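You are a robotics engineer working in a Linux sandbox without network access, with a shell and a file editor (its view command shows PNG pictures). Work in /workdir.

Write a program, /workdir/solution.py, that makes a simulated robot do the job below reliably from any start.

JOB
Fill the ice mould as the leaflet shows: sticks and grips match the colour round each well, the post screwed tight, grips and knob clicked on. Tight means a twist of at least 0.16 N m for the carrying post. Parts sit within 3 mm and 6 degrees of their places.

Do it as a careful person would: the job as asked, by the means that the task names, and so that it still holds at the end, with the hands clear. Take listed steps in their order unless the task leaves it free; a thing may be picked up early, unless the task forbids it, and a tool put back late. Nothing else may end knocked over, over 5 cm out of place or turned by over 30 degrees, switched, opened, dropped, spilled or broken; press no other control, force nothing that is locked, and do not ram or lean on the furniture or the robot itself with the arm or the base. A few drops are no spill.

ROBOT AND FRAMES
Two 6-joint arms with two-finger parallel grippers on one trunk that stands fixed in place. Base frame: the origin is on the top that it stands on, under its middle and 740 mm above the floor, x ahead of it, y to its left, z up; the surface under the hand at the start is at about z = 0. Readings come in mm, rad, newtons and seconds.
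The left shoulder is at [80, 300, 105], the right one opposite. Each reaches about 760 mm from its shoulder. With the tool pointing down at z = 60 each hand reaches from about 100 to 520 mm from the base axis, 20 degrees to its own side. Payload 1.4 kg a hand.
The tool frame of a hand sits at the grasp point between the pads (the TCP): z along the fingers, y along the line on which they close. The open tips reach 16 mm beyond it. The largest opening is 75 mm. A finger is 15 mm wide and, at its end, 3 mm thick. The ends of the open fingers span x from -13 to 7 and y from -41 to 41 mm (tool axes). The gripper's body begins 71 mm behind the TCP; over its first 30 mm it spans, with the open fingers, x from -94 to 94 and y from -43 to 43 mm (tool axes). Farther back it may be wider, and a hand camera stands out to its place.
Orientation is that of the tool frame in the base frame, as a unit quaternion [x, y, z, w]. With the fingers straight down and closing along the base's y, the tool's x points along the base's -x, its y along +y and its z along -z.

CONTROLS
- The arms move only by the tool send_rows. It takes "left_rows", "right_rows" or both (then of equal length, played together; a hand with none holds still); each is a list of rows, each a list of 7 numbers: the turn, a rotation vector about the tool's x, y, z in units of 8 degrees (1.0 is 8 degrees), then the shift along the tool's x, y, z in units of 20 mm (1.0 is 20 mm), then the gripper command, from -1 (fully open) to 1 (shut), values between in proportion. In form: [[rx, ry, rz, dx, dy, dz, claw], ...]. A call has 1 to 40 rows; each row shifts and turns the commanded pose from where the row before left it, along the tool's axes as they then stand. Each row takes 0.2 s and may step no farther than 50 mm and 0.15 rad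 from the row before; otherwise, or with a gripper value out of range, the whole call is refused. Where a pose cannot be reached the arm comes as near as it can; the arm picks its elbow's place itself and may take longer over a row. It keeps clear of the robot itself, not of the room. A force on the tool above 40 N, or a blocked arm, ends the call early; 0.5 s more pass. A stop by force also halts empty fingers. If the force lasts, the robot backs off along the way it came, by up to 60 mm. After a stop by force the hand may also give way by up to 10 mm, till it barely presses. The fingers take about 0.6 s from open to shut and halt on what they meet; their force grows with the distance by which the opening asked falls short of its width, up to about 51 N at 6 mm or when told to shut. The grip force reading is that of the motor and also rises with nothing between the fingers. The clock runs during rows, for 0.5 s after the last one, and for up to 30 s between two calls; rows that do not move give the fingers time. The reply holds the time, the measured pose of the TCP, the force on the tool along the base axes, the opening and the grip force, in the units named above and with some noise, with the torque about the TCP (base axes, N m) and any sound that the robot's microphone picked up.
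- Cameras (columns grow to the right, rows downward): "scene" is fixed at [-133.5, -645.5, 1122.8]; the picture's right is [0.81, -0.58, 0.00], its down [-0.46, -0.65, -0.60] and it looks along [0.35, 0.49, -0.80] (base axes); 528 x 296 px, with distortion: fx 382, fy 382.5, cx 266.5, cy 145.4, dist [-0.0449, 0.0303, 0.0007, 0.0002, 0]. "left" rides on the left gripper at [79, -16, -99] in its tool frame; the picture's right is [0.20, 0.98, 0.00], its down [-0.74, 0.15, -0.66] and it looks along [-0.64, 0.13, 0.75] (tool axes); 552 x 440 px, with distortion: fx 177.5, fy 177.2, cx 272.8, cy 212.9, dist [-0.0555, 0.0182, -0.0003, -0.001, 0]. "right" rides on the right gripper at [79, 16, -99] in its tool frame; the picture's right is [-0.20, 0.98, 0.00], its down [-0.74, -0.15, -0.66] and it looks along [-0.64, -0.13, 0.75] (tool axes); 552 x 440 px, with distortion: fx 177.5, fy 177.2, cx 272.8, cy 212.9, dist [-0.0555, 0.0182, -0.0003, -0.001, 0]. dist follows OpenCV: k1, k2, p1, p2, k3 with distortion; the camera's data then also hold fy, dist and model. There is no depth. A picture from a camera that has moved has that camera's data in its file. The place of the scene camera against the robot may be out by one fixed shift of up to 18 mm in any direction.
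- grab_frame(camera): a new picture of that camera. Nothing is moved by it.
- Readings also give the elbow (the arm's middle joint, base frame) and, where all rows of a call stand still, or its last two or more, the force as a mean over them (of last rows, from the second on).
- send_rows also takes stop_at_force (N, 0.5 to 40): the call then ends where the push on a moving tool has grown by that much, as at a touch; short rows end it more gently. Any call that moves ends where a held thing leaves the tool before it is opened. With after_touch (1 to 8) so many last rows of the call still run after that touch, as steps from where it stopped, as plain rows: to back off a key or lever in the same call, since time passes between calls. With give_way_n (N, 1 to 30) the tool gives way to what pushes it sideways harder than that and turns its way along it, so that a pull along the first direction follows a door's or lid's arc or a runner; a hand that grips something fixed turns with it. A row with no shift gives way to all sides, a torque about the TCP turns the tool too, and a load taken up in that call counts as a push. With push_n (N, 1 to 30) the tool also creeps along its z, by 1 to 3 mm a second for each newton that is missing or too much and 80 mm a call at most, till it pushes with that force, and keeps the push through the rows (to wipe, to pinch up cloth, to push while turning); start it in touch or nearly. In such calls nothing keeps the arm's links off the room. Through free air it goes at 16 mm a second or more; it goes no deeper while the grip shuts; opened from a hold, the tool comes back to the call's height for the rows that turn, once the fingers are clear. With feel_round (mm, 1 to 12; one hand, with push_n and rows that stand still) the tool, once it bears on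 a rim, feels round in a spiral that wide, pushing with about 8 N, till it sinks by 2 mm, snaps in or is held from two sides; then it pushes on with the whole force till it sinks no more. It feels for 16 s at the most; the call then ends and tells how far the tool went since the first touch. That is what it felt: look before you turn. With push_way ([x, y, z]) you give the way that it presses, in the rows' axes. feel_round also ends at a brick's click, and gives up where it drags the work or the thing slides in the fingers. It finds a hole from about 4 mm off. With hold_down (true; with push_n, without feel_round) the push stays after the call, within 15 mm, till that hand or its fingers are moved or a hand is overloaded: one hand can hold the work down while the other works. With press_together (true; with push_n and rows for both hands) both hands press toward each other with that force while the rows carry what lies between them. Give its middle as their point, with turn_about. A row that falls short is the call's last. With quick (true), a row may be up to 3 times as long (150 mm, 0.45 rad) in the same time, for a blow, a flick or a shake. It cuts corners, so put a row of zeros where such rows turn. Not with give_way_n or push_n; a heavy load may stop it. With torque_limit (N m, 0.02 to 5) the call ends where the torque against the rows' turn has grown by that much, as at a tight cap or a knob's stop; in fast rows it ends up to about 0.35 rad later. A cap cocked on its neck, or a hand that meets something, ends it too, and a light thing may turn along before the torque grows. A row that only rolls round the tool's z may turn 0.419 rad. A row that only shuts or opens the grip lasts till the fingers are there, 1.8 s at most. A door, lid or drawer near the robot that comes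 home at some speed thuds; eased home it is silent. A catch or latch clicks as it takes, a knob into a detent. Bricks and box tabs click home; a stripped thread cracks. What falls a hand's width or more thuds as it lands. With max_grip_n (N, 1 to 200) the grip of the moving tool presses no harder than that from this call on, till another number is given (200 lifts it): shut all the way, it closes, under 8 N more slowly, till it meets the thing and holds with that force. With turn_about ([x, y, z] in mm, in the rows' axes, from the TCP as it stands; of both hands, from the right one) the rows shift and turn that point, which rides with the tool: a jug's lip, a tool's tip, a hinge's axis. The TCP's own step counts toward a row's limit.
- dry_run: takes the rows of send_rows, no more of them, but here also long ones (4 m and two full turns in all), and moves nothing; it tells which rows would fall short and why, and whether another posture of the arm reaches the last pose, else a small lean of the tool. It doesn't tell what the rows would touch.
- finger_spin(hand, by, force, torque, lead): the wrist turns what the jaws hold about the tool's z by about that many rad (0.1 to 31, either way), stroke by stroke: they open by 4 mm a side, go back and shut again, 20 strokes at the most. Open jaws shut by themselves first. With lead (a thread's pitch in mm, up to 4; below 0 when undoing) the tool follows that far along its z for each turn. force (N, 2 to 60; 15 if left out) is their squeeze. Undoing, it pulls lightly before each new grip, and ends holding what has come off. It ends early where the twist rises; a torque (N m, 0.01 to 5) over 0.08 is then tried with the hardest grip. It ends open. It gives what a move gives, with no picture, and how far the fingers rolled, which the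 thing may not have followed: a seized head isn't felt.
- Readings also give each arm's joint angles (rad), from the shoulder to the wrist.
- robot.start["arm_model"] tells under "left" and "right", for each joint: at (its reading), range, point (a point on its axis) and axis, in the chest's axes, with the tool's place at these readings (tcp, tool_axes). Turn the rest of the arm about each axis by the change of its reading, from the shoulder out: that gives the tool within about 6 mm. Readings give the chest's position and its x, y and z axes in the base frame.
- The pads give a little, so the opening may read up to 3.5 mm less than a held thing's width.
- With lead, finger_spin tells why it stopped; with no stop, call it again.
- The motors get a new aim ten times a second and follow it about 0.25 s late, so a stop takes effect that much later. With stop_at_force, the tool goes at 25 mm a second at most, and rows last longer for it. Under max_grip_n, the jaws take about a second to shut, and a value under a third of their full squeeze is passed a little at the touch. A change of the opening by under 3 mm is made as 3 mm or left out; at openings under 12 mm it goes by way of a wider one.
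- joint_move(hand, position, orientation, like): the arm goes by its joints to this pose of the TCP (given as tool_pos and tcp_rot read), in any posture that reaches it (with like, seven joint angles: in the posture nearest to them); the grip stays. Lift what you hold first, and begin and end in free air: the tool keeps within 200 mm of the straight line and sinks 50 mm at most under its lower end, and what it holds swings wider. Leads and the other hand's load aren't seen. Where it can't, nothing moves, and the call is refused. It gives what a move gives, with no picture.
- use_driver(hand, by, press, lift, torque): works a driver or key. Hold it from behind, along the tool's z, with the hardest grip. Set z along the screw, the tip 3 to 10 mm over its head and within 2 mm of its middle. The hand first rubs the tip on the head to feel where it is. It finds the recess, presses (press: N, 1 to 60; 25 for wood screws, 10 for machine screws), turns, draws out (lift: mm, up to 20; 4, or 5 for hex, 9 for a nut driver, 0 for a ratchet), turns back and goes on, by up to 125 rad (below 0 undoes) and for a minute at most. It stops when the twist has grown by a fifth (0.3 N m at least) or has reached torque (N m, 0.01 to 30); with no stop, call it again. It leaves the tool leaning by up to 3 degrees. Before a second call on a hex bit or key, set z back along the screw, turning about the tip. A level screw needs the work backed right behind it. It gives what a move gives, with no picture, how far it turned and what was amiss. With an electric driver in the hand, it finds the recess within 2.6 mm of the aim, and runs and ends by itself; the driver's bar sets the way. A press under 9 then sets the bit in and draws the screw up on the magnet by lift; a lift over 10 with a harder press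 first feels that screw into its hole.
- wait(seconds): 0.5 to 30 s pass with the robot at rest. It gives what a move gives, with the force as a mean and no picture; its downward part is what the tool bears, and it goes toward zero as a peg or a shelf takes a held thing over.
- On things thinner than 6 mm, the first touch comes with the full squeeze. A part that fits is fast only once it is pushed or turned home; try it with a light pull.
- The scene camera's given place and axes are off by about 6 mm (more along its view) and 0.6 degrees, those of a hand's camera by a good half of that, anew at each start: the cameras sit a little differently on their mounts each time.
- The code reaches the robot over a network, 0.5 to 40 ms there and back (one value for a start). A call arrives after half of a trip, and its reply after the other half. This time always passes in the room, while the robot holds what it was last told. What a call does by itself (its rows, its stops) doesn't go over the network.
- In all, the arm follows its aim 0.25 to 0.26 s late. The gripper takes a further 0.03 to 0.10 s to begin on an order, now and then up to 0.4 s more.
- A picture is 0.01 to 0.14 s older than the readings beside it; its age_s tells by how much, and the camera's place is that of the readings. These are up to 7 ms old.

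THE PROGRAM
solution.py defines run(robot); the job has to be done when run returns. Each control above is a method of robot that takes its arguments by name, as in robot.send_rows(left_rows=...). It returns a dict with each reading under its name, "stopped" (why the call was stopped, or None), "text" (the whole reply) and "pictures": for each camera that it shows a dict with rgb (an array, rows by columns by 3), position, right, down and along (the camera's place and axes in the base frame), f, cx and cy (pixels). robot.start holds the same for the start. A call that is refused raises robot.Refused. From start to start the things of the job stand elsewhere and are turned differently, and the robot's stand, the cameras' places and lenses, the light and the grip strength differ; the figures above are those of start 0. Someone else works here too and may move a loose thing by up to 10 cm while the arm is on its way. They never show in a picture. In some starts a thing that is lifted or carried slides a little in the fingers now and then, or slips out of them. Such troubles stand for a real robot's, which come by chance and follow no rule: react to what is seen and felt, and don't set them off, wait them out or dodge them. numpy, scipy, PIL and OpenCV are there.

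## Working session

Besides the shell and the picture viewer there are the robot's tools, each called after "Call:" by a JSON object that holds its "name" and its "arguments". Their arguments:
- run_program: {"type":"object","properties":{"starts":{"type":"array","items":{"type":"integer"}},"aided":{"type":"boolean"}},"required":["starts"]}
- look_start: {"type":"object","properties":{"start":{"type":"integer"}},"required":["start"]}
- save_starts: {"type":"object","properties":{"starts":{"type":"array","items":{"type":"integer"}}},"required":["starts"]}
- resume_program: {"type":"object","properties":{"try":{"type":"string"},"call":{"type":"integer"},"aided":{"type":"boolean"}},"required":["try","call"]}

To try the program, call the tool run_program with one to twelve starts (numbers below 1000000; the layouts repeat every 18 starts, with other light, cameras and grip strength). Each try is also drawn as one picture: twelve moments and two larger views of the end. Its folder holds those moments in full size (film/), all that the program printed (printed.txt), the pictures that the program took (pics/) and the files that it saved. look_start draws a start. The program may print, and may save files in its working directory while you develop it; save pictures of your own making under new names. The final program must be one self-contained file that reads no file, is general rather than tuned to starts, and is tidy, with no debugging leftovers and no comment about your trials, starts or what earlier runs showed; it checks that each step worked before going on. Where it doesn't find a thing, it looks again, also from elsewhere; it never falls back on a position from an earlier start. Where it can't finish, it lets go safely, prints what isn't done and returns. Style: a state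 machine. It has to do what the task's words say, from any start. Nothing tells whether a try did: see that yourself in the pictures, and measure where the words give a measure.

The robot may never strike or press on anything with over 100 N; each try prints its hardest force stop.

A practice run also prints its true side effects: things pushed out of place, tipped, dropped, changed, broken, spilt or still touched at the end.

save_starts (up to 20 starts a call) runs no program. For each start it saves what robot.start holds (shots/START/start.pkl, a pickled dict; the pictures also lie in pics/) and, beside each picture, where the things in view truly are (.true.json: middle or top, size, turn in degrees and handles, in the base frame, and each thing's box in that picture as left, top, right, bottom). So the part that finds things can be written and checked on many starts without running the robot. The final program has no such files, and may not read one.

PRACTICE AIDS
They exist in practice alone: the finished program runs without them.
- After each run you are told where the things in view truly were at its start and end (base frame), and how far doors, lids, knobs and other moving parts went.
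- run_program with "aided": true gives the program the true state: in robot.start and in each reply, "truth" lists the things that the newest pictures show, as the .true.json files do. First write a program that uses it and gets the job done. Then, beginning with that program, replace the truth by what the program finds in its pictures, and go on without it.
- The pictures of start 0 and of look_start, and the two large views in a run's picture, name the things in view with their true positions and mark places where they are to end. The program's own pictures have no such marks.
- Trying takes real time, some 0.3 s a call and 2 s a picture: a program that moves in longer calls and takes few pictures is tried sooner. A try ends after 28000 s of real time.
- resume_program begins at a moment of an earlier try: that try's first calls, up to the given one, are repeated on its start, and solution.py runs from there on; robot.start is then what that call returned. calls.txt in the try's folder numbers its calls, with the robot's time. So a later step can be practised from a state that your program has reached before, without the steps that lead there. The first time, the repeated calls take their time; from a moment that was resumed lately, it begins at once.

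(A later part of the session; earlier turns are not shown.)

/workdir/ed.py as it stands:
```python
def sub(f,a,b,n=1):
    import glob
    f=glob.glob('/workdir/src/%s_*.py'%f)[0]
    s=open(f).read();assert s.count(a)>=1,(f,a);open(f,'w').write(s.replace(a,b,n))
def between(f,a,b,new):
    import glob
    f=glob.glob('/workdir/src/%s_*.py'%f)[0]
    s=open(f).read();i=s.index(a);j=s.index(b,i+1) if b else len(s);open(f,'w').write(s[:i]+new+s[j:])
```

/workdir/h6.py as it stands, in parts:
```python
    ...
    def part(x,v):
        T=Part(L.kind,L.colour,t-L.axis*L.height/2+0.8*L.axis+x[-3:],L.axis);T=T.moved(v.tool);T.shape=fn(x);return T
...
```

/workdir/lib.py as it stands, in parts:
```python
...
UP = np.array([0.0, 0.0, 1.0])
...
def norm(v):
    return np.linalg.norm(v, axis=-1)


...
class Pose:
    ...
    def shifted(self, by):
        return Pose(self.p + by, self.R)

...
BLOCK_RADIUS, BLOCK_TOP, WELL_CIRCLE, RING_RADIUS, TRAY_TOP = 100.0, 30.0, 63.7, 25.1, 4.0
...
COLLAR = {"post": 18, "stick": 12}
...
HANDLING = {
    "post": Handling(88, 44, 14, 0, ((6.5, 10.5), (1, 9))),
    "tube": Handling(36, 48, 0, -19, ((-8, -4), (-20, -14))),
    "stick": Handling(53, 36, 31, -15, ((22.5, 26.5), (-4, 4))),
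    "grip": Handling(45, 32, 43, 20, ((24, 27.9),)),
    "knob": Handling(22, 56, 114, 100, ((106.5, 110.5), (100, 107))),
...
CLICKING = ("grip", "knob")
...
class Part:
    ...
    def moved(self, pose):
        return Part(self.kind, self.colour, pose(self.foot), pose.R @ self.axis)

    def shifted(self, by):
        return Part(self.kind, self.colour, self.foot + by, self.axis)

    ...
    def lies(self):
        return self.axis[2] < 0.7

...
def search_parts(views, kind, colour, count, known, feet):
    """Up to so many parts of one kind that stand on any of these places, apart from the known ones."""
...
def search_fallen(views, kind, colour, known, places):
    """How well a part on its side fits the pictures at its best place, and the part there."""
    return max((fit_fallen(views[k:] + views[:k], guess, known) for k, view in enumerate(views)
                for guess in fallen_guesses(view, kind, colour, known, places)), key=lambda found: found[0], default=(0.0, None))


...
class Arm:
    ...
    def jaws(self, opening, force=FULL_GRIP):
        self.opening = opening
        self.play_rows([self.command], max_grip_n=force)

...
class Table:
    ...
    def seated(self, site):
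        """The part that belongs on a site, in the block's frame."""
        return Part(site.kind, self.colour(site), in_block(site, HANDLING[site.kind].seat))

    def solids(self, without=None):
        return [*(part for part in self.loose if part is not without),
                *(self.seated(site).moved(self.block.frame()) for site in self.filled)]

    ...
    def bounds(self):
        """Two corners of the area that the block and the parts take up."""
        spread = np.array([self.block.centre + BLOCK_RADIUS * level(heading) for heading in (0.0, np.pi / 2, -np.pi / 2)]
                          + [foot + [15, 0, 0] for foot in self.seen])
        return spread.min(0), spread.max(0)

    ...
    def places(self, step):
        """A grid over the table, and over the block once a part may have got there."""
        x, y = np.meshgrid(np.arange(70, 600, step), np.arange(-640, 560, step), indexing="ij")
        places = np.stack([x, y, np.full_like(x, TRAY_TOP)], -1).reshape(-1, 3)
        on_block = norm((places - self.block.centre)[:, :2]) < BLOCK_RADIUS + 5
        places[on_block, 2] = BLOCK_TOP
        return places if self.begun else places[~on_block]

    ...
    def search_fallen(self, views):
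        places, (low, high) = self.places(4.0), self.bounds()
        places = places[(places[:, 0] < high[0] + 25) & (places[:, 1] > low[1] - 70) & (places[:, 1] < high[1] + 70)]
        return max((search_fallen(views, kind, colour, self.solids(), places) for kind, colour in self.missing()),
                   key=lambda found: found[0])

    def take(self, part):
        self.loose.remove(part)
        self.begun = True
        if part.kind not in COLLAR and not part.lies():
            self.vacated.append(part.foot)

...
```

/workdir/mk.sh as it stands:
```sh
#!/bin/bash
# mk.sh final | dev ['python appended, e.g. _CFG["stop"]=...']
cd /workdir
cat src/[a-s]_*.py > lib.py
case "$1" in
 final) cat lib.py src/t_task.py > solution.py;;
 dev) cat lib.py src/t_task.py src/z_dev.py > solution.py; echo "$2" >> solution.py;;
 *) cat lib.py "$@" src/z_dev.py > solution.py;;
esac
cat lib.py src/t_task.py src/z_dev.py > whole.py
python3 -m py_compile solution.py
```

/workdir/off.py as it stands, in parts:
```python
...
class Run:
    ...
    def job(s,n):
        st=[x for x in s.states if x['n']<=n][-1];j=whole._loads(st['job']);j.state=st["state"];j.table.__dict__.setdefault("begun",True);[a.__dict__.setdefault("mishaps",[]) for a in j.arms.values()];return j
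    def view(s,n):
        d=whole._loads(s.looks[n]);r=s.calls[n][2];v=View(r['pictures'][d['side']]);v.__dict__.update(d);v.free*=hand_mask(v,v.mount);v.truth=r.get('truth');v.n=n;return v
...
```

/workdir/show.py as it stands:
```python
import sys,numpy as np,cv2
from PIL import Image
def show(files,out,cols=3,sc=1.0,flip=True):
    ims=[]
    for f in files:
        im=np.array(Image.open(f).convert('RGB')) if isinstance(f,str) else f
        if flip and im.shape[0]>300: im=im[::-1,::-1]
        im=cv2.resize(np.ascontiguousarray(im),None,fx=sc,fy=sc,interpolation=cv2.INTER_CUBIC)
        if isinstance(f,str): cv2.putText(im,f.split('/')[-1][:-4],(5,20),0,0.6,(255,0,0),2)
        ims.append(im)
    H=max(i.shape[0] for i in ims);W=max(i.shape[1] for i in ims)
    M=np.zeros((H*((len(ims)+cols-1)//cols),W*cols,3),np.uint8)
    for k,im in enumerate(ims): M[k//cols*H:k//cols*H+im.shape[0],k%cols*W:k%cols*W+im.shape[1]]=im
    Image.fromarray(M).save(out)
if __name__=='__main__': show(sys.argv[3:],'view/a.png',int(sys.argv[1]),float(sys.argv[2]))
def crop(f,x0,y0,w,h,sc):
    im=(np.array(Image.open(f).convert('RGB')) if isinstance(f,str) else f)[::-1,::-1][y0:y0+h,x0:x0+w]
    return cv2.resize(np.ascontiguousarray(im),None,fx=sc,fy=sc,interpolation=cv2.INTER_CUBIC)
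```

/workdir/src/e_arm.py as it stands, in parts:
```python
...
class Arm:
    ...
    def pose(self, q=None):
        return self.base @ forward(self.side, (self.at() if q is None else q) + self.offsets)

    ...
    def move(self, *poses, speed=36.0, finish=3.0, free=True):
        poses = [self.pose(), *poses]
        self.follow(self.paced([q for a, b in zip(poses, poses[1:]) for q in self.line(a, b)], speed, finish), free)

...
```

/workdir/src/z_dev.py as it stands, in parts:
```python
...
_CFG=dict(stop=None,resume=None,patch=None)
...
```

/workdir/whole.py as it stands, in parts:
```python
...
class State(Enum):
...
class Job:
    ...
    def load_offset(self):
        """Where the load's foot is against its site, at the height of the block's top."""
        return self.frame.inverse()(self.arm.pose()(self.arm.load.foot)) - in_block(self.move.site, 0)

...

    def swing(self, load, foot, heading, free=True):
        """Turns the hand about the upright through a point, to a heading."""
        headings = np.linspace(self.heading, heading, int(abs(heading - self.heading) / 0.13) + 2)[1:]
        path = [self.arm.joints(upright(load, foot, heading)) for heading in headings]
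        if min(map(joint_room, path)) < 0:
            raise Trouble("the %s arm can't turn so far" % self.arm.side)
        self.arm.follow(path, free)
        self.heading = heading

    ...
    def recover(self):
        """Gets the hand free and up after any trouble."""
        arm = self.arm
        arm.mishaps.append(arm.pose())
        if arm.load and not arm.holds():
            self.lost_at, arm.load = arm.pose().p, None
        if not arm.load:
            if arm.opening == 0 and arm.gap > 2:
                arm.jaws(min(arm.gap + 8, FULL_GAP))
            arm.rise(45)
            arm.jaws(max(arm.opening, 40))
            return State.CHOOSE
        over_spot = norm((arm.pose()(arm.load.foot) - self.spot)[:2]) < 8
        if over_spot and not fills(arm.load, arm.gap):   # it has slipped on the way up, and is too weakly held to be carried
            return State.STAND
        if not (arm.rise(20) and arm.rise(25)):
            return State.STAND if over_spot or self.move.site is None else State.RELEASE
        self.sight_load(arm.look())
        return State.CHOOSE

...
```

```bash
cd /workdir && cat off.py q_st.py; cat src/z_dev.py; cat lg.sh
```

```text
from whole import *
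import whole
import pickle,glob,sys,time
from show import show
np.set_printoptions(precision=2,suppress=True,linewidth=200)
class Run:
    def __init__(s,name):
        s.dir=sorted(glob.glob('/workdir/runs/%s/'%name))[0];f=open(s.dir+'rec.pkl','rb');s.calls={};s.looks={};s.states=[];n=None;pend=[]
        while True:
            try: x=pickle.load(f)
            except Exception: break
            if x[0]=='start': s.start=x[2]
            elif x[0]=='note':
                if n is None: n=x[2]['n']
                if x[1]=='look': s.looks[x[2]['n']]=x[2]['data']
                if x[1]=='state': s.states.append(x[2])
            else: n=(n or 0)+1;s.calls[n]=x
    def job(s,n):
        st=[x for x in s.states if x['n']<=n][-1];j=whole._loads(st['job']);j.state=st["state"];j.table.__dict__.setdefault("begun",True);[a.__dict__.setdefault("mishaps",[]) for a in j.arms.values()];return j
    def view(s,n):
        d=whole._loads(s.looks[n]);r=s.calls[n][2];v=View(r['pictures'][d['side']]);v.__dict__.update(d);v.free*=hand_mask(v,v.mount);v.truth=r.get('truth');v.n=n;return v
    def q(s,n,side): return np.delete(np.array(s.calls[n][2][side+'_joint angles']),2)
    def commands(s,n):
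        """joint commands of the rows of call n (valid while never astray)"""
        out=None;cmd={h:forward(h,np.delete(np.array(s.start[h+'_joint angles']),2)) for h in SIDE}
        st=[x for x in s.states if x['n']<n][-1];j=whole._loads(st['job']);cmd={h:a.command for h,a in j.arms.items()}
        for k in range(st['n']+1,n+1):
            name,kw,r=s.calls[k]
            if name=="joint_move": cmd[kw["hand"]]=Pose(kw["position"],Rotation.from_quat(kw["orientation"]).as_matrix())
            if name=='send_rows':
                h='left' if 'left_rows' in kw else 'right';out=[]
                for row in kw[h+'_rows']:
                    cmd[h]=cmd[h]@Pose(np.array(row[3:6])*20,rot(np.radians(8)*np.array(row[:3])));out.append(inverse(h,cmd[h]))
        return h,np.array(out)
def draw(v,curves,sc=2,pose=None,box=None,col=(255,0,0)):
    im=cv2.resize(np.clip(v.rgb,0,255).astype(np.uint8),None,fx=sc,fy=sc,interpolation=cv2.INTER_CUBIC)
    for k,X in enumerate(curves):
        if len(X)==0: continue
        uv=v.pixels(X,pose) if X.shape[-1]==3 else X
        for u in uv:
            if abs(u).max()<2000: cv2.circle(im,tuple(np.round(((u+.5)*sc-.5)*8).astype(int)),7,[(255,0,0),(0,255,255),(255,255,0),(0,0,255)][k%4] if col is None else col,-1,cv2.LINE_AA,3)
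    if box is not None:
        x,y,w,h=[int(b*sc) for b in box];im=np.pad(im,((h,h),(w,w),(0,0)))[y+h-h//2:y+2*h-h//2,x+w-w//2:x+2*w-w//2]
    return im[::-1,::-1].copy()
def rings(b): return np.repeat(b.well(np.arange(6)),40,0)+RING_RADIUS*np.tile(level(np.arange(40)*np.pi/20),(6,1))
def out(ims,cols=3): show(ims,'/workdir/view/a.png',cols,flip=False)
class Done(BaseException): pass
class Replay:
    class Refused(Exception): pass
    def __init__(s,R,n=0,stop=10**9): s.R,s.start,s.n,s.stop=R,R.start,n,stop
    def __getattr__(s,name):
        def call(**kw):
            s.n+=1
            if s.n>s.stop or s.n not in s.R.calls: raise Done
            c=s.R.calls[s.n];assert c[0]==name,(s.n,c[0],name);return c[2]
        return call
def replay(R,n0=0,stop=10**9):
    rb=Replay(R,n0,stop)
    if n0: st=[x for x in R.states if x['n']==n0][0];j=whole._loads(st['job'],rb);s=State[st['state']]
    else: j=Job(rb);s=State.START
    try: j.run(s)
    except Done: pass
    return j
from off import *
R=Run('032_start44');j=R.job(78);V=[R.view(n) for n in (81,84,87,90,93)]
for k in (2,3,5):
    print(k,[p.foot for p in search_parts(V[:k],'post',None,1,j.table.solids(),j.table.places(3.))])
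feet=j.table.places(3.)
for v in V:
    near=feet[steep(v,feet)];s,c=standout(v,'post',None,near);b=(s*c).argmax();on=near[:,2]>10;b2=(s*c*on).argmax();print(near[b],s[b].round(2),near[b2],s[b2].round(2))


# ---- dev only
import pickle as _pickle, time as _time, io as _io, glob as _glob, sys as _sys
np.set_printoptions(precision=2,suppress=True,linewidth=200)
_CFG=dict(stop=None,resume=None,patch=None)
class _P(_pickle.Pickler):
    def persistent_id(s,o):
        if isinstance(o,_Rec): return ('robot',)
        if isinstance(o,type) and globals().get(o.__name__) is o and o.__name__ in('Job','Arm','Table','Pose','Part','Block','Site','Move','View','State','Lying'): return ('cls',o.__name__)
        if isinstance(o,np.ndarray) and o.ndim==3 and o.size>1e5: return ('none',)
        if isinstance(o,np.ndarray) and o.ndim==2 and o.size>1e5: return ('mask',np.packbits(o>.5).tobytes(),o.shape)
class _U(_pickle.Unpickler):
    robot=None
    def persistent_load(s,i):
        if i[0]=='mask': return np.unpackbits(np.frombuffer(i[1],np.uint8))[:i[2][0]*i[2][1]].reshape(i[2]).astype(np.float32)
        return s.robot if i[0]=='robot' else None if i[0]=='none' else globals()[i[1]]
def _dumps(o): b=_io.BytesIO();_P(b).dump(o);return b.getvalue()
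def _loads(b,robot=None): u=_U(_io.BytesIO(b));u.robot=robot;return u.load()
class _Rec:
    def __init__(s,robot):
        s._r=robot;s.start=robot.start;s.Refused=robot.Refused;s.f=open('rec.pkl','wb');s.n=0;s.dt=[];_pickle.dump(('start',{},robot.start),s.f);s.truth=robot.start.get('truth');s.t=0;s.last=None
    def note(s,tag,**kw): _pickle.dump(('note',tag,dict(kw,n=s.n)),s.f);s.f.flush()
    def __getattr__(s,name):
        fn=getattr(s._r,name)
        def call(**kw):
            t=_time.time();r=fn(**kw);s.dt.append((name,_time.time()-t,r.get('time')));s.n+=1;_pickle.dump((name,kw,r),s.f);s.f.flush();s.t=r.get('time') or s.t
            if r.get('truth'): s.truth=r['truth']
            ex=[l for l in r.get('text','').split('\n') if l and not l.startswith(('left_','right_','chest','time','taken')) and 'joints allow' not in l]
            if name!='dry_run' and (ex or r.get('stopped')): print('   #%d %s:'%(s.n,name),r.get('stopped'),ex)
            return r
        return call
def _true(job,kind,near):
    """things of a kind near a point, in my block frame (z from the table)"""
    T=job.robot.truth or [];b=[t for t in T if 'block' in t['name']]
    if b: job.robot.tb=b[0]
    b=job.robot.__dict__.get('tb')
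    if not b or job.table.block is None: return None
    B=job.table.block;tb=Block(*b['centre'][:2],B.turn+wrap(np.radians(b['yaw']+120)-B.turn,np.pi/3));G=B.frame()@tb.frame().inverse()
    L=[(G(np.array([*t['centre'][:2],t['foot_top_z'][0]],float)),t['tilt'],t['name']) for t in T if kind in t['name']]
    return min(L,key=lambda l:norm(l[0]-near)) if L else None
def _instrument():
    if 'Job' not in globals(): return
    look=Arm.look
    def _look(s):
        v=look(s);s.robot.note('look',data=_dumps(dict(side=s.side,pose=v.pose,tool=s.pose(),mount=s.mount,load=s.load,q=s.q,play=s.play,gap=s.gap)));return v
    Arm.look=_look
    follow=Arm.follow
    def _follow(s,path,free=True):
        follow(s,path,free);g=s.pose(path[-1]);p=s.pose()
        if not free or norm(p.p-g.p)>4: print('      #%d follow%s err'%(s.robot.n,'' if free else '*'),p.p-g.p,'rot %.0f'%(1000*norm(rotvec(p.R@g.R.T))),'F',s.force,'T',s.torque,'gap',s.gap)
    Arm.follow=_follow
    rock=Arm.rock
    def _rock(s,*a): print('      ROCK',s.load.kind);rock(s,*a)
    Arm.rock=_rock
    press=Arm.press
    def _press(s,q,f): press(s,q,f);print('      #%d press'%s.robot.n,f[-1],s.pose().p-s.pose(q).p,'F',s.force,'T',s.torque,s.sounds)
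    Arm.press=_press
    jaws=Arm.jaws
    def _jaws(s,*a): p=s.pose().p;jaws(s,*a);print('      #%d jaws'%s.robot.n,a,'gap',s.gap,'moved',s.pose().p-p,'F',s.force,'T',s.torque)
    Arm.jaws=_jaws
    cal=Arm.calibrate
    def _cal(s,si,f):
        r=cal(s,si,f);print('      cal',len(si),'misfit %.2f'%r[1],r[0].centre,'%.1f'%np.degrees(r[0].turn),s.offsets*1000,s.base(s.foot)[2].round(1));return r
    Arm.calibrate=_cal
    init=Fit.__init__
    def _init(s,view,part,*a,**k):
        init(s,view,part,*a,**k);fr=_sys._getframe(1);who=fr.f_code.co_name
        while who in('refit','seek'): fr=fr.f_back;who=fr.f_code.co_name
        if who in('pick','check') or who=='review' and s.agreed<.5 and s.shown>.5: print('      fit[%s] %s shown %.2f agreed %.2f moved'%(who,part,s.shown,s.agreed),s.part.foot-part.foot)
    Fit.__init__=_init
    global fit_load
    fl=fit_load
    def fit_load(v,tool,load,so,settle,knocked):
        r=fl(v,tool,load,so,settle,knocked);d=r.foot-load.foot
        if norm(d)>0: print('      load moved along %.1f across %.1f y %.1f pivot %.1f'%(d@load.axis,d@np.cross([0,1,0],load.axis),d[1],np.degrees(np.cross(load.axis,r.axis)[1])))
        return r
    sf=Table.search_fallen
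    def _sf(s,v): r=sf(s,v);print('      search_fallen %.2f'%r[0],r[1] and (str(r[1]),r[1].middle(),r[1].axis));return r
    Table.search_fallen=_sf
    sight=Job.sight
    def _sight(s,**k):
        b=s.table.block;v=sight(s,**k);t=''
        if s.arm.load and s.move.site:
            f=s.arm.pose()(s.arm.load.foot);tr=_true(s,s.arm.load.kind,f);t='offset %s'%s.load_offset()+(' true-seen %s tilt %s'%(tr[0]-f,tr[1]) if tr else '')
        print('      #%d sight dblock'%s.robot.n,s.frame.p-b.centre,'tilt',(1000*s.frame.R[:2,2]).round(),t);return v
    Job.sight=_sight
    def wrapstate(st):
        fn=getattr(Job,st.name.lower())
        def f(s,*a):
            r=s.robot
            if _sys._getframe(1).f_code.co_name=='run':
                r.note('state',state=st.name,job=_dumps(s));m=s.move;x=''
                if st is State.PICK: x='%s %s at %s -> %s merit %.0f lean %.0f'%(m.side,m.part,m.part.foot,m.site or m.spot,m.merit,np.degrees(np.arccos(-m.grasp.R[2,2])))
                if st is not State.CHOOSE: print('#%d t=%.0f %s'%(r.n,r.t,st.name),x)
                if _CFG['stop'] and _CFG['stop'](s,st): return None
            o=fn(s,*a)
            if st is State.SURVEY:
                for p in s.table.loose: print('     ',p,p.foot)
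            if st is State.FIND_FALLEN: p=s.table.loose[-1];print('      fallen',p,p.middle(),p.axis,_true(s,p.kind,p.foot))
            if st is State.PICK: print('      load',s.arm.load.foot,s.arm.load.axis)
            if st is State.CHECK:
                p=s.table.seated(s.move.site or POST).moved(s.frame);tr=_true(s,p.kind,p.foot)
                if tr: print('      TRUE',tr[2],tr[0]-p.foot,'z',tr[0][2],'tilt',tr[1])
            return o
        setattr(Job,st.name.lower(),f)
    for st in State: wrapstate(st)
def _resumed(rec):
    name,n=_CFG['resume'];f=open(sorted(_glob.glob('/workdir/runs/%s*/rec.pkl'%name))[0],'rb');got=None
    while True:
        try: x=_pickle.load(f)
        except Exception: break
        if x[:2]==('note','state') and x[2]['n']==n and got is None: got=x[2]
    job=_loads(got['job'],rec);rec.n=n;st=State[got['state']]
    job.table.__dict__.setdefault('begun',True)
    for a in job.arms.values(): a.__dict__.setdefault('mishaps',[])
    for k,v in dict(spot=job.move.part.foot if job.move.part else None,unchecked=None,views=[]).items(): job.__dict__.setdefault(k,v)
    if _CFG['patch']: st=_CFG['patch'](job) or st
    job.run(st)
_run=globals().get('run')
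def run(robot):
    import traceback
    t=_time.time();rec=_Rec(robot);out=_sys.stdout;_sys.stdout=open('log.txt','w',buffering=1);_instrument()
    try: _resumed(rec) if _CFG['resume'] else _run(rec)
    except Exception: traceback.print_exc(file=_sys.stdout)
    finally:
        _sys.stdout=out;L=open('log.txt').read().split('\n');print('\n'.join([l[:150] for l in L if re.match(r'[A-Z_]+: |Not done|The mould|\w*Error',l)][-12:]))
        print('real %.0f s, cpu %.0f s, %d calls, sim %.0f s'%(_time.time()-t,_time.process_time(),rec.n,rec.t))
#!/bin/bash
# lg.sh RUN [lines]: condensed log
grep -v "^      [a-z]* *\(stick\|tube\|grip\|knob\) \[\|follow\|sight dblock" runs/$1*/log.txt | sed 's/array//g; s/  */ /g' | cut -c1-150 | head -${2:-60}
```

```bash
cd /workdir && ./mk.sh dev '_CFG["stop"]=lambda j,s:j.robot.t>1500 or j.troubles>10' && cat > q_fp.py <<'E'
from off import *
import time
for name in sys.argv[1:]:
    R=Run(name)
    st=R.states
    for i,s in enumerate(st):
        if s['state']!='CHECK' or i+1>=len(st): continue
        n=min(k for k in R.looks if k>s['n'])
        j=R.job(s['n']);t=j.table;t.begun=True
        if len(t.filled) not in (1,4,7,10,13,16,19): continue
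        v=R.view(n)
        out_=[]
        t0=time.time()
        for kind,colour in [('post',None),('tube',None),('knob',None),('stick','green'),('grip','purple'),('stick','orange')]:
            f=search_parts([v],kind,colour,1,t.solids(),t.places(3.))
            if f: out_.append((kind,colour,(f[0].foot).round().tolist(), round(float(norm((f[0].foot-t.block.centre)[:2])))))
        pl,(low,high)=t.places(4.),t.bounds()
        pl=pl[(pl[:,0]<high[0]+25)&(pl[:,1]>low[1]-70)&(pl[:,1]<high[1]+70)]
        fa=[(k,round(search_fallen([v],k,c,t.solids(),pl)[0],2)) for k,c in [('post',None),('tube',None),('knob',None),('stick','green'),('grip','purple')]]
        print(name,n,len(t.filled),out_,fa,'%.0fs'%(time.time()-t0),flush=True)
E
(OMP_NUM_THREADS=1 python3 q_fp.py 024_start112 024_start115 > /tmp/a1 2>&1 & OMP_NUM_THREADS=1 python3 q_fp.py 024_start117 024_start120 > /tmp/a2 2>&1; wait); cat /tmp/a1 /tmp/a2 | sed 's/np.float64//g'
```

```text
024_start112 95 1 [('stick', 'green', [376.0, 86.0, 7.0], 187), ('stick', 'orange', [425.0, 68.0, 5.0], 181)] [('post', (0.36)), ('tube', (0.25)), ('knob', (0.32)), ('stick', 0.0), ('grip', (0.2))] 6s
024_start112 241 4 [] [('post', (0.25)), ('tube', (0.36)), ('knob', (0.27)), ('stick', 0.0), ('grip', (0.23))] 6s
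024_start112 304 7 [] [('post', (0.26)), ('tube', (0.32)), ('knob', (0.3)), ('stick', 0.0), ('grip', (0.3))] 7s
024_start112 367 10 [('grip', 'purple', [402.0, -56.0, 29.0], 60)] [('post', (0.29)), ('tube', (0.22)), ('knob', (0.37)), ('stick', 0.0), ('grip', (0.24))] 7s
024_start112 430 13 [] [('post', (0.4)), ('tube', (0.38)), ('knob', (0.34)), ('stick', 0.0), ('grip', (0.33))] 7s
024_start112 501 16 [] [('post', (0.22)), ('tube', (0.35)), ('knob', (0.23)), ('stick', 0.0), ('grip', (0.25))] 6s
024_start112 565 19 [('stick', 'orange', [373.0, 10.0, 6.0], 113)] [('post', (0.31)), ('tube', (0.36)), ('knob', (0.25)), ('stick', 0.0), ('grip', (0.3))] 6s
024_start115 87 1 [('stick', 'orange', [440.0, 83.0, 7.0], 187)] [('post', (0.35)), ('tube', (0.26)), ('knob', (0.29)), ('stick', 0.0), ('grip', (0.24))] 6s
024_start115 237 4 [] [('post', (0.25)), ('tube', (0.41)), ('knob', (0.29)), ('stick', 0.0), ('grip', (0.22))] 6s
024_start115 300 7 [('post', None, [338.0, -76.0, 30.0], 14)] [('post', (0.27)), ('tube', (0.33)), ('knob', (0.31)), ('stick', 0.0), ('grip', (0.33))] 6s
024_start115 359 10 [] [('post', (0.3)), ('tube', (0.21)), ('knob', (0.38)), ('stick', 0.0), ('grip', (0.34))] 7s
024_start115 420 13 [] [('post', (0.38)), ('tube', (0.31)), ('knob', (0.31)), ('stick', 0.0), ('grip', (0.3))] 7s
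024_start115 499 16 [] [('post', (0.24)), ('tube', (0.43)), ('knob', (0.23)), ('stick', 0.0), ('grip', (0.2))] 6s
024_start115 563 19 [] [('post', (0.37)), ('tube', (0.3)), ('knob', (0.21)), ('stick', 0.0), ('grip', (0.28))] 6s
024_start117 92 1 [('stick', 'green', [334.0, 123.0, 7.0], 182), ('stick', 'orange', [383.0, 105.0, 5.0], 178)] [('post', (0.36)), ('tube', (0.2)), ('knob', (0.27)), ('stick', 0.0), ('grip', (0.21))] 6s
024_start117 244 4 [('stick', 'orange', [392.0, 118.0, 7.0], 194)] [('post', (0.28)), ('tube', (0.32)), ('knob', (0.24)), ('stick', 0.0), ('grip', (0.3))] 6s
024_start117 319 7 [('post', None, [291.0, -52.0, 32.0], 16)] [('post', (0.29)), ('tube', (0.32)), ('knob', (0.35)), ('stick', 0.0), ('grip', (0.33))] 6s
024_start117 386 10 [] [('post', (0.31)), ('tube', (0.18)), ('knob', (0.2)), ('stick', 0.0), ('grip', (0.27))] 7s
024_start117 445 13 [('stick', 'green', [287.0, -97.0, 31.0], 45)] [('post', (0.36)), ('tube', (0.31)), ('knob', (0.28)), ('stick', 0.0), ('grip', (0.32))] 6s
024_start117 526 16 [] [('post', (0.22)), ('tube', (0.27)), ('knob', (0.21)), ('stick', (0.02)), ('grip', (0.25))] 6s
024_start117 600 19 [('stick', 'orange', [290.0, 48.0, 3.0], 107)] [('post', (0.31)), ('tube', (0.37)), ('knob', (0.32)), ('stick', 0.0), ('grip', (0.35))] 6s
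024_start120 87 1 [('stick', 'green', [333.0, 196.0, 7.0], 191)] [('post', (0.38)), ('tube', (0.26)), ('knob', (0.28)), ('stick', 0.0), ('grip', (0.29))] 6s
024_start120 218 4 [] [('post', (0.27)), ('tube', (0.41)), ('knob', (0.3)), ('stick', 0.0), ('grip', (0.33))] 6s
024_start120 297 7 [('post', None, [273.0, 16.0, 30.0], 15)] [('post', (0.24)), ('tube', (0.33)), ('knob', (0.42)), ('stick', 0.0), ('grip', (0.31))] 5s
024_start120 360 10 [('stick', 'orange', [332.0, 0.0, 29.0], 45)] [('post', (0.3)), ('tube', (0.23)), ('knob', (0.32)), ('stick', 0.0), ('grip', (0.31))] 6s
024_start120 421 13 [('stick', 'green', [274.0, -29.0, 30.0], 41)] [('post', (0.32)), ('tube', (0.36)), ('knob', (0.32)), ('stick', 0.0), ('grip', (0.33))] 6s
024_start120 499 16 [] [('post', (0.29)), ('tube', (0.31)), ('knob', (0.26)), ('stick', 0.0), ('grip', (0.24))] 6s
024_start120 573 19 [] [('post', (0.37)), ('tube', (0.33)), ('knob', (0.3)), ('stick', 0.0), ('grip', (0.33))] 6s
```

```bash
cd /workdir && cat > e1.py <<'E'
from ed import *
sub('g','''"""A grid over the table, and over the block once a part may have got there."""''','''"""A grid over the table, and over the bare block once a part may have got there."""''')
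sub('g','''return places if self.begun else places[~on_block]''','''return places if self.begun and not self.filled else places[~on_block]''')
sub('g','''        if part.kind not in COLLAR and not part.lies():''','''        if part.kind not in COLLAR and not part.lies() and part.foot[2] < BLOCK_TOP:''')
sub('t','''            self.lost_at, arm.load = arm.pose().p, None
        if not arm.load:''','''            self.lose_load()
        if not arm.load:''')
sub('t','''    def swing(self, load''','''    def lose_load(self):
        """Notes where to look for a load that has left the fingers: on its site, if it was right over that."""
        table, site = self.table, self.move.site
        if not (site and self.frame and norm(self.load_offset()[:2]) < 7):
            self.lost_at = self.arm.pose().p
        elif site.kind in CLICKING:
            table.loose.append(table.seated(site).moved(self.frame).shifted(5 * UP))
        else:
            table.filled.append(site)
            self.unchecked = site
        self.arm.load = None

    def swing(self, load''')
E
python3 e1.py; cat src/e_arm.py; grep -n "ALIGN\|LOWER" runs/024_start112/log.txt | awk 'NR%2==0' | tr '\n' ' '
```

```text
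# ---------------------------------------------------------------- arms

BACKLASH = np.array([0.0034, 0.0012, 0.0005, 0.0006, 0.0028, 0.0014])  # a link trails its motor by this much
RUN_UP = 0.018                                                         # shorter steps stick and slip
STIFFNESS = np.array([80.0, 80, 80, 10, 10, 10]) * 1000                # N mm for each rad
FOLDED = 2.45                                                          # an elbow that brings the wrist near the body
FULL_GRIP = 200


def lag(side, q, ways):
    """How far each joint trails its command when it runs one way (1, -1) or none: its friction grows with its load."""
    tool, points, axes = chain(side, q)
    outward = np.cross(axes[1], UP)
    reach, overhang = (tool.p - points[1]) @ outward, (tool([-44, 0, -110]) - points[3]) @ outward
    friction = np.array([7.8, 2.5 + 0.0625 * reach, 19.7, 19.7 + 0.066 * abs(overhang), 17.9, 15.7])
    return (ways * friction + [0.6, 1.3 - 0.016 * reach, -2.4, 2 - 0.074 * overhang, 0, 0.9]) / 1000


def as_row(step):
    return [*(np.degrees(rotvec(step.R)) / 8).tolist(), *(step.p / 20).tolist()]


class Arm:
    """One arm. Poses are true ones: the motors' readings corrected by a calibration."""

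    def __init__(self, robot, side):
        self.robot, self.side, self.foot = robot, side, np.array([60.0, 300.0 * SIDE[side], 0.0])
        self.offsets, self.backlash, self.play = np.zeros(6), BACKLASH.copy(), np.zeros(6)
        self.base = STILL
        self.trim = np.zeros((3, 6))   # added to the lag, for each way that a joint may run
        self.opening, self.load, self.sounds = FULL_GAP, None, ""
        self.mishaps = []              # the hand's poses when something went wrong
        self.read(robot.start)
        self.command = forward(side, self.q)
        self.first_view = self.view = View(robot.start["pictures"][side])
        self.mount = self.given_mount = self.command.inverse() @ self.view.pose

    def read(self, reply):
        side = self.side
        q = np.delete(np.array(reply[side + "_joint angles"], float), 2)
        tool = forward(side, q).p
        slopes = jacobian(side, q, tool)[:3]
        self.q = q + slopes.T @ np.linalg.solve(slopes @ slopes.T + 200 ** 2 * np.eye(3), reply[side + "_tool_pos"] - tool)
        self.gap = reply[side + "_finger_gap"]
        self.force, self.torque = np.array(reply[side + "_contact_force"]), np.array(reply[side + "_torque"])
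        self.sounds += str(reply.get("heard") or "")

    def at(self):
        """Where the links are, in terms of motor angles without backlash."""
        return self.q - self.backlash * self.play

    def pose(self, q=None):
        return self.base @ forward(self.side, (self.at() if q is None else q) + self.offsets)

    def joints(self, pose):
        q = inverse(self.side, self.base.inverse() @ pose)
        return None if q is None else q - self.offsets

    def bearing(self, point):
        return np.arctan2(point[1] - self.foot[1], point[0] - self.foot[0])

    def shape(self):
        """Points all over the hand and its load, in the tool's frame."""
        hand = hand_points(self.side, max(self.gap, self.opening))
        return np.vstack([hand, self.load.surface()]) if self.load else hand

    def look(self):
        view = self.view = View(self.robot.grab_frame(camera=self.side)["pictures"][self.side])
        view.q, view.play, view.gap = self.q, self.play, self.gap
        view.pose = self.pose() @ self.mount
        view.free *= hand_mask(view, self.mount)
        return view

    def send(self, commands):
        """Plays joint commands, one a row."""
        poses, q = [self.command], inverse(self.side, self.command)
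        q = self.q if q is None else q
        for goal in commands:
            goal = np.clip(goal, JOINT_MIN - [0, 0, 0.06, 0, 0, 0], JOINT_MAX - 0.003)
            whole = poses[-1].inverse() @ forward(self.side, goal)
            pieces = int(max(norm(whole.p) / 46, norm(rotvec(whole.R)) / 0.14)) + 1
            poses += [forward(self.side, q + (goal - q) * piece / pieces) for piece in range(1, pieces + 1)]
            q = goal
        for first in range(1, len(poses), 40):
            self.play_rows(poses[first:first + 40])

    def play_rows(self, poses, **options):
        claw = float(1 - 2 * self.opening / FULL_GAP)
        rows = [[*as_row(before.inverse() @ after), claw] for before, after in zip([self.command, *poses], poses)]
        reply = self.robot.send_rows(**{self.side + "_rows": rows}, **options)
        self.read(reply)
        self.command = poses[-1]
        if "short by 0.0 mm" in reply["text"] and not reply["stopped"]:   # the robot has only given up some of the turn
            self.command = Pose(self.command.p, forward(self.side, self.q).R)
        elif reply["stopped"] or "short by" in reply["text"]:
            self.command = forward(self.side, self.q)
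            raise Trouble("the %s arm was held up: %s" % (self.side, reply["stopped"] or "out of reach"))

    def allows(self, pose):
        """Whether the robot lets the hand come down to a pose, as it keeps a wide berth of its own body."""
        hand = pose(hand_points(self.side, FULL_GAP))
        foot = min((self.foot, self.foot * [1, -1, 1]), key=lambda foot: norm(foot - pose.p))
        if norm((hand - foot)[:, :2]).min() > 105 and self.joints(pose)[2] < FOLDED:
            return True
        outward, rows, before = unit((pose.p - foot) * [1, 1, 0]), [], self.command
        for shift in (70 * outward + 80 * UP, 45 * UP - 8 * outward, -4 * UP - 8 * outward):
            after = forward(self.side, self.joints(pose)).shifted(shift)
            rows.append([*as_row(before.inverse() @ after), -0.3])
            before = after
        return not re.search(r"fall short: row [\d, ]*[23]", self.robot.dry_run(**{self.side + "_rows": rows})["text"])

    def doubt(self, pose):
        """How often something has gone wrong with the hand at about this pose, or over it."""
        return sum(norm((pose.p - other.p) * [1, 1, 0.3]) < 28 and norm(rotvec(pose.R @ other.R.T)) < 0.2 for other in self.mishaps)

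    def ways(self, path):
        """Which way each joint has to be urged at each point of a path."""
        path = np.vstack([self.at(), path])
        ways = np.zeros((len(path) - 1, 6), int)
        for j in range(6):
            at, way = path[0, j], 0
            for k in range(1, len(path)):
                ahead = path[k:, j] - at
                far = np.flatnonzero(abs(ahead) > 0.0015)
                if len(far) and ahead[0] * ahead[far[0]] >= 0:
                    way = int(np.sign(ahead[far[0]]))
                if way * ahead[0] > 0:
                    at = path[k, j]
                ways[k - 1, j] = way
        return ways

    def lead(self, q, force):
        """How far the joints' commands have to run ahead for the tool to push upward with a force."""
        return force * jacobian(self.side, q, forward(self.side, q).p)[2] / STIFFNESS

    def follow(self, path, free=True):
        """Moves through joint positions, one a row, leading each joint by its friction and backlash.

        A move through free air also trims the lead for the next ones."""
        path, start = np.array(path), self.q
        ways = self.ways(path)
        motors = path + self.backlash * np.where(ways == 0, self.play, ways)
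        lift = WEIGHTS.get(self.load.kind, 0.0) if self.load else 0.0
        commands = [q + lag(self.side, q, way) + self.trim[way, range(6)] + self.lead(q, lift) for q, way in zip(motors, ways)]
        self.send([*commands, commands[-1]])
        if free and abs(motors[-1] - self.q).max() > 0.08:
            raise Trouble("the %s arm didn't get to its place" % self.side)
        trail, play = np.vstack([start, motors]), self.play.copy()
        for j, way in enumerate(ways[-1]):
            other = np.flatnonzero(ways[:, j] == -way) if way else []
            turn = other[-1] + 1 if len(other) else 0
            run = self.q[j] - trail[turn, j]
            play[j] = np.clip((-way if turn else play[j]) + run / self.backlash[j], -1, 1)
            if free and min(way * run, way * (motors[-1, j] - trail[turn, j])) > 0.012:
                self.trim[way, j] = np.clip(self.trim[way, j] + 0.4 * (motors[-1, j] - self.q[j]), -0.01, 0.01)
        self.play = play

    def line(self, start, end, step=8.0):
        """Joint positions along a straight line between two poses."""
        count = int(max(norm(end.p - start.p), 280 * norm(rotvec(end.R @ start.R.T))) / step) + 1
        path = [self.joints(start.toward(end, share)) for share in np.arange(1, count + 1) / count]
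        if min(map(joint_room, path)) < -0.01:
            raise Trouble("a pose is out of the %s arm's reach" % self.side)
        return path

    def paced(self, corners, speed=36.0, finish=3.0):
        """A joint position for each row along a joint path, easing off at both ends."""
        corners = np.vstack([self.at(), corners])
        tips = np.array([forward(self.side, q).p for q in corners])
        lengths = np.maximum(norm(np.diff(tips, axis=0)), 280 * abs(np.diff(corners, axis=0)).max(1)) + 1e-3
        marks = np.r_[0, np.cumsum(lengths)]
        left, size, stops = marks[-1], finish, []
        while left > 0.3 * size or not stops:
            stops.append(left)
            left -= size
            size = min(speed, size * 1.8, max(0.6 * left, min(speed, 12.0)))
        return np.stack([np.interp(stops[::-1], marks, corners[:, j]) for j in range(6)], 1)

    def move(self, *poses, speed=36.0, finish=3.0, free=True):
        poses = [self.pose(), *poses]
        self.follow(self.paced([q for a, b in zip(poses, poses[1:]) for q in self.line(a, b)], speed, finish), free)

    def rise(self, height):
        """Goes straight up by this much, or as far as the arm can; with a load that is fast, it comes back and tells so."""
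        pose, path = self.pose(), []
        for lift in np.linspace(0, height, int(height / 6) + 2)[1:]:
            q = self.joints(pose.shifted(lift * UP))
            if joint_room(q) < min(0.03, joint_room(self.at())):
                break
            path.append(q)
        if path:
            self.follow(self.paced(path, finish=10.0), free=False)
            if self.load and self.pose(path[-1]).p[2] - self.pose().p[2] > 11:
                self.move(pose, free=False)
                return False
        return True

    def run_up(self, pose, point):
        """Joint positions a little above a pose, from which every joint has a fair step to make."""
        goal = self.joints(pose)
        steps = np.maximum(abs(self.line(pose, pose.shifted(8 * UP))[-1] - goal), RUN_UP)
        steps = steps * (2 * np.array(list(np.ndindex(*[2] * 6))) - 1)
        astray = sum(norm(steps @ jacobian(self.side, goal, p)[:3].T - 8 * UP) for p in (pose.p, pose(point)))
        return goal + steps[astray.argmin()]

    def arrive(self, pose, point):
        """Comes down to a pose so that a point of the tool is right over its place."""
        goal, above = self.line(pose, pose)[-1], self.run_up(pose, point)
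        self.follow([*self.paced([*self.line(self.pose(), self.pose(above))[:-1], above], finish=12.0), above, goal])

    def rock(self, pose, point, heading):
        """Rocks the hand at a pose about a point, sideways and then back and forth."""
        turns = [angle * level(heading + way) for way in (0, np.pi / 2) for angle in (0.03, 0.06, 0, -0.06, -0.03, 0)]
        self.follow([q for q in (self.joints(pose.turned(turn, point)) for turn in turns) if joint_room(q) > -0.01], free=False)

    def press(self, q, forces):
        """Pushes straight down from joint positions with these forces, one a row."""
        leads = [self.lead(q, -force) for force in forces]
        self.send([q + lead + lag(self.side, q, np.tanh(lead / 0.01)) for lead in [*leads, leads[-1]]])

    def jaws(self, opening, force=FULL_GRIP):
        self.opening = opening
        self.play_rows([self.command], max_grip_n=force)

    def holds(self):
        return self.load is not None and bool(slides(self.load, self.gap))

    def heard_click(self):
        return "snap" in self.sounds or "click" in self.sounds

    def resync(self):
        """The robot's commanded pose drifts from the sum of the rows; a move by the joints sets it anew."""
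        here = forward(self.side, self.q)
        with suppress(self.robot.Refused):
            self.read(self.robot.joint_move(hand=self.side, position=here.p.tolist(), like=np.insert(self.q, 2, 0).tolist(),
                                            orientation=Rotation.from_matrix(here.R).as_quat().tolist()))
            self.command, self.trim = here, np.zeros((3, 6))

    def calibrate(self, sightings, fingers):
        """Fits joint offsets, backlash, the base's tilt and the camera's mount to pictures of the block.

        sightings holds (view, the camera's pose in the block's frame). Gives the block and the worst misfit."""
        mount_error, information = fingers
        mount_root = np.linalg.cholesky(np.linalg.inv(np.linalg.inv(information) + np.diag([0.3] * 3 + [1e-6] * 3))).T
        first = Block.at(self.pose(sightings[0][0].q) @ self.mount @ sightings[0][1].inverse())
        guess = np.r_[np.zeros(6), BACKLASH, 0, -0.008, 0, mount_error, first.centre[:2], first.turn]
        spread = np.r_[1e-4, [0.05] * 5, [0.0008] * 6, 0.01, 0.01, 4]

        def unpack(x):
            self.offsets, self.backlash = x[:6], np.maximum(x[6:12], 3e-4)
            self.base = Pose([0, 0, x[14]], np.eye(3)).turned([x[12], x[13], 0], self.foot)
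            self.mount = remount(self.given_mount, x[15:21])
            return Block(*x[21:])

        def misfit(x):
            frame, errors = unpack(x).frame(), [(x - guess)[:15] / spread, mount_root @ (x - guess)[15:21]]
            for view, camera in sightings:
                seen = self.pose(view.q - x[6:12] * view.play) @ self.mount @ camera.inverse()
                errors += [(seen.p - frame.p) / 0.35, rotvec(seen.R @ frame.R.T) / 0.0013]
            return np.concatenate(errors)

        fit = least_squares(misfit, guess, x_scale=np.r_[spread, [1] * 3, [0.004] * 3, 5, 5, 0.02], loss="soft_l1", f_scale=2.5)
        return unpack(fit.x), 0.35 * norm(fit.fun[21:].reshape(-1, 6)[:, :3]).max()


75:#87 t=117 LOWER  132:#168 t=292 LOWER  154:#203 t=323 LOWER  180:#233 t=354 LOWER  205:#256 t=382 LOWER  227:#277 t=405 LOWER  249:#298 t=426 LOWER  271:#319 t=449 LOWER  292:#338 t=470 LOWER  317:#361 t=496 LOWER  340:#384 t=522 LOWER  363:#405 t=546 LOWER  384:#424 t=564 LOWER  405:#447 t=591 LOWER  431:#472 t=618 LOWER  455:#492 t=644 LOWER  483:#516 t=672 LOWER  508:#538 t=695 LOWER  532:#558 t=717 LOWER  557:#580 t=742 LOWER  
```

```bash
cd /workdir && cat > /tmp/cfg.py <<'E'
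_dropped=set()
def _stop(j,s):
    if s is State.LOWER and j.arm.load.kind not in _dropped and j.arm.load.kind!='post':
        _dropped.add(j.arm.load.kind);print('TEST: drop',j.arm.load);j.arm.jaws(HANDLING[j.arm.load.kind].opening);j.arm.jaws(0)
    return j.robot.t>1500 or j.troubles>12
_CFG["stop"]=_stop
E
./mk.sh dev "$(cat /tmp/cfg.py)"
```

```text
(no output)
```

Call:
{"name": "run_program", "arguments": {"starts": [112,115]}}

```text
start 112: the program ran to its end; ended at 179 s after 124 calls; force stops 0; side effects: none; picture: runs/034_start112/film.png
truly, at the start (base frame, mm): freezer block middle [371.0, -97.0, 22.0], turned -92.0 degrees; mould tube middle [266.0, 254.0, 29.0], turned -95.0 degrees; cucumber stick middle [389.0, 94.0, 34.0], turned -95.0 degrees; mould tube middle [261.0, 179.0, 29.0], turned -95.0 degrees; carrot stick middle [401.0, 243.0, 34.0], turned -95.0 degrees; mould tube middle [255.0, 104.0, 29.0], turned -95.0 degrees; beetroot stick middle [455.0, 164.0, 34.0], turned -95.0 degrees; mould tube middle [326.0, 249.0, 29.0], turned -95.0 degrees; cucumber stick middle [461.0, 239.0, 34.0], turned -95.0 degrees; mould tube middle [320.0, 174.0, 29.0], turned -95.0 degrees; carrot stick middle [449.0, 89.0, 34.0], turned -95.0 degrees; mould tube middle [314.0, 100.0, 29.0], turned -95.0 degrees; beetroot stick middle [395.0, 169.0, 34.0], turned -95.0 degrees; carrying post middle [439.0, -337.0, 61.0], turned -92.0 degrees; carrying knob middle [435.0, -432.0, 20.0], turned -92.0 degrees; green grip middle [317.0, -382.0, 29.0], turned -92.0 degrees
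truly, at the end (base frame, mm): freezer block middle [435.0, -146.0, 22.0], turned -96.0 degrees; mould tube middle [266.0, 254.0, 29.0], turned -95.0 degrees; cucumber stick middle [389.0, 94.0, 34.0], turned -95.0 degrees; mould tube middle [261.0, 179.0, 29.0], turned -95.0 degrees; carrot stick middle [401.0, 243.0, 34.0], turned -95.0 degrees; mould tube middle [255.0, 104.0, 29.0], turned -95.0 degrees; beetroot stick middle [455.0, 164.0, 34.0], turned -95.0 degrees; mould tube middle [326.0, 249.0, 29.0], turned -95.0 degrees; cucumber stick middle [461.0, 239.0, 34.0], turned -95.0 degrees; mould tube middle [320.0, 174.0, 29.0], turned -95.0 degrees; carrot stick middle [449.0, 89.0, 34.0], turned -95.0 degrees; mould tube middle [314.0, 100.0, 29.0], turned -95.0 degrees; beetroot stick middle [395.0, 169.0, 34.0], turned -95.0 degrees; carrying post middle [496.0, -342.0, 23.0], turned -98.0 degrees; carrying knob middle [435.0, -432.0, 20.0], turned -92.0 degrees; green grip middle [317.0, -382.0, 29.0], turned -92.0 degrees
CHOOSE: no arm can stand the fallen post up
CHOOSE: no arm can stand the fallen post up
CHOOSE: no arm can stand the fallen post up
CHOOSE: no arm can stand the fallen post up
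CHOOSE: no arm can stand the fallen post up
CHOOSE: no arm can stand the fallen post up
CHOOSE: no arm can stand the fallen post up
CHOOSE: no arm can stand the fallen post up
CHOOSE: no arm can stand the fallen post up
CHOOSE: no arm can stand the fallen post up
CHOOSE: no arm can stand the fallen post up
CHOOSE: no arm can stand the fallen post up
real 324 s, cpu 28 s, 124 calls, sim 179 s

start 115: the program ran to its end; ended at 756 s after 541 calls; force stops 3, the hardest at 50 N; side effects: im tube2 is still touched; picture: runs/034_start115/film.png
truly, at the start (base frame, mm): freezer block middle [356.0, -84.0, 22.0], turned -86.0 degrees; mould tube middle [264.0, 246.0, 29.0], turned -93.0 degrees; cucumber stick middle [391.0, 90.0, 34.0], turned -93.0 degrees; mould tube middle [260.0, 171.0, 29.0], turned -93.0 degrees; carrot stick middle [398.0, 239.0, 34.0], turned -93.0 degrees; mould tube middle [256.0, 96.0, 29.0], turned -93.0 degrees; beetroot stick middle [455.0, 162.0, 34.0], turned -93.0 degrees; mould tube middle [323.0, 243.0, 29.0], turned -93.0 degrees; cucumber stick middle [458.0, 237.0, 34.0], turned -93.0 degrees; mould tube middle [320.0, 168.0, 29.0], turned -93.0 degrees; carrot stick middle [451.0, 87.0, 34.0], turned -93.0 degrees; mould tube middle [316.0, 93.0, 29.0], turned -93.0 degrees; beetroot stick middle [395.0, 165.0, 34.0], turned -93.0 degrees; carrying post middle [443.0, -292.0, 61.0], turned -93.0 degrees; carrying knob middle [438.0, -387.0, 20.0], turned -93.0 degrees; green grip middle [320.0, -336.0, 29.0], turned -93.0 degrees
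truly, at the end (base frame, mm): freezer block middle [356.0, -84.0, 22.0], turned -86.0 degrees; mould tube middle [360.0, -147.0, 35.0], turned -95.0 degrees; cucumber stick middle [360.0, -148.0, 44.0], turned -70.0 degrees; mould tube middle [408.0, -47.0, 35.0], turned -171.0 degrees; carrot stick middle [414.0, -112.0, 40.0], turned -177.0 degrees; mould tube middle [254.0, -248.0, 62.0], turned 161.0 degrees; beetroot stick middle [302.0, -119.0, 44.0], turned -140.0 degrees; mould tube middle [303.0, -119.0, 35.0], turned -78.0 degrees; cucumber stick middle [353.0, -22.0, 44.0], turned -132.0 degrees; mould tube middle [351.0, -20.0, 35.0], turned -147.0 degrees; carrot stick middle [298.0, -55.0, 44.0], turned -121.0 degrees; mould tube middle [298.0, -56.0, 35.0], turned -83.0 degrees; beetroot stick middle [408.0, -49.0, 44.0], turned -117.0 degrees; carrying post middle [356.0, -84.0, 85.0], turned -72.0 degrees; carrying knob middle [439.0, -387.0, 20.0], turned -93.0 degrees; green grip middle [322.0, -335.0, 29.0], turned -93.0 degrees
PICK: the right arm was held up: stopped in row 5 (right hand): the force on the tool passed its limit at 50 N (the readings are from after the stop);
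PICK: the right arm didn't get to its place
PICK: the right arm was held up: stopped in row 5 (right hand): the force on the tool passed its limit at 48 N (the readings are from after the stop);
PICK: the right arm was held up: stopped in row 5 (right hand): the force on the tool passed its limit at 49 N (the readings are from after the stop);
PICK: the right arm didn't get to its place
PICK: the right arm didn't get to its place
PICK: the right arm didn't get to its place
PICK: the right arm didn't get to its place
PICK: the right arm didn't get to its place
PICK: the right arm didn't get to its place
PICK: the right arm didn't get to its place
PICK: the purple grip isn't where it was
real 2307 s, cpu 37 s, 541 calls, sim 756 s
```

```bash
cd /workdir && sed -n '/PICK/,$p' runs/034_start112/log.txt | grep -v "^      [a-z]* *\(stick\|tube\|grip\|knob\) \[" | sed 's/array//g; s/  */ /g' | cut -c1-190 | head -60
```

```text
#79 t=111 PICK right post at [ 426.72 -340.73 4.13] -> Site(kind='post', well=None) merit 19 lean 22
 fit[pick] post shown 1.00 agreed 0.86 moved [0.12 0.62 0.96]
 fit[pick] post shown 1.00 agreed 0.68 moved [-0.23 -0.29 0.6 ]
 #85 jaws (0,) gap 26.9 moved [ 0.08 -0.02 -0.53] F [ 0.3 -1.4 6.2] T [-0.07 0.19 -0.07]
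 #86 send_rows: stopped in row 5 (right hand): the held thing left the tool; the commanded pose is now the measured one ['stopped in row 5 (right hand): the held thing left the tool; the com
PICK: the right arm was held up: stopped in row 5 (right hand): the held thing left the tool; the commanded pose is now the measured one
#86 t=120 RECOVER 
 #87 follow* err [0. 0.07 0.11] rot 4 F [-8.7 0.7 -6.3] T [ 0. -0.13 0.02] gap 0.0
 #88 jaws (40,) gap 40.0 moved [-0.13 -0.11 0.07] F [-8.4 2.2 -6.1] T [-0.04 -0.13 -0.03]
#88 t=122 SURVEY 
#103 t=143 FIND_FALLEN 
 search_fallen 0.69 ('post', ([ 491.18, -347.24, 20.6 ]), ([ 0.98, -0.1 , -0.15]))
 search_fallen 0.73 ('post', ([ 488.73, -345.88, 24.36]), ([ 0.98, -0.1 , -0.16]))
 fallen post [ 488.73 -345.88 24.36] [ 0.98 -0.1 -0.16] None
CHOOSE: no arm can stand the fallen post up
#112 t=165 RECOVER 
 #113 follow* err [-0.53 0.23 -0.04] rot 3 F [-5. 2.4 -8.7] T [-0.06 -0.14 0. ] gap 40.0
 #114 jaws (40,) gap 40.0 moved [-0.21 0.08 -0.01] F [-4.9 1.4 -7.5] T [-0.1 -0.12 0. ]
CHOOSE: no arm can stand the fallen post up
#114 t=171 RECOVER 
 #115 jaws (40,) gap 40.0 moved [ 0.06 -0.01 0.2 ] F [-5.5 1.4 -7.5] T [-0.04 -0.1 -0.03]
CHOOSE: no arm can stand the fallen post up
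#115 t=172 RECOVER 
 #116 jaws (40,) gap 40.0 moved [0.07 0. 0.08] F [-4.6 3.3 -7.2] T [-0.05 -0.14 0. ]
CHOOSE: no arm can stand the fallen post up
#116 t=173 RECOVER 
 #117 jaws (40,) gap 40.0 moved [0. 0. 0.] F [-5.1 1.7 -7. ] T [-0.01 -0.15 -0.02]
CHOOSE: no arm can stand the fallen post up
#117 t=174 RECOVER 
 #118 jaws (40,) gap 40.0 moved [0. 0. 0.08] F [-5. 2. -6.7] T [-0.01 -0.11 0.03]
CHOOSE: no arm can stand the fallen post up
#118 t=174 RECOVER 
 #119 jaws (40,) gap 40.0 moved [ 0.16 -0.01 -0.04] F [-5.6 2.3 -6.4] T [-0.04 -0.16 -0.02]
CHOOSE: no arm can stand the fallen post up
#119 t=175 RECOVER 
 #120 jaws (40,) gap 40.0 moved [ 0.03 -0.01 0.06] F [-5. 1.4 -7.1] T [-0.06 -0.12 0. ]
CHOOSE: no arm can stand the fallen post up
#120 t=176 RECOVER 
 #121 jaws (40,) gap 40.0 moved [ 0. -0.07 0.08] F [-5. 2.5 -7.2] T [-0.03 -0.11 0.01]
CHOOSE: no arm can stand the fallen post up
#121 t=176 RECOVER 
 #122 jaws (40,) gap 40.0 moved [0. 0. 0.] F [-3.9 1.9 -6.8] T [ 0.01 -0.1 -0.01]
CHOOSE: no arm can stand the fallen post up
#122 t=177 RECOVER 
 #123 jaws (40,) gap 40.0 moved [ 0.07 -0.15 0. ] F [-4.8 2.3 -6.8] T [-0.04 -0.12 0.01]
CHOOSE: no arm can stand the fallen post up
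#123 t=178 RECOVER 
 #124 jaws (40,) gap 40.0 moved [0. 0. 0.08] F [-4.8 0.7 -6.8] T [-0.03 -0.1 0.03]
CHOOSE: no arm can stand the fallen post up
#124 t=179 RECOVER 
```

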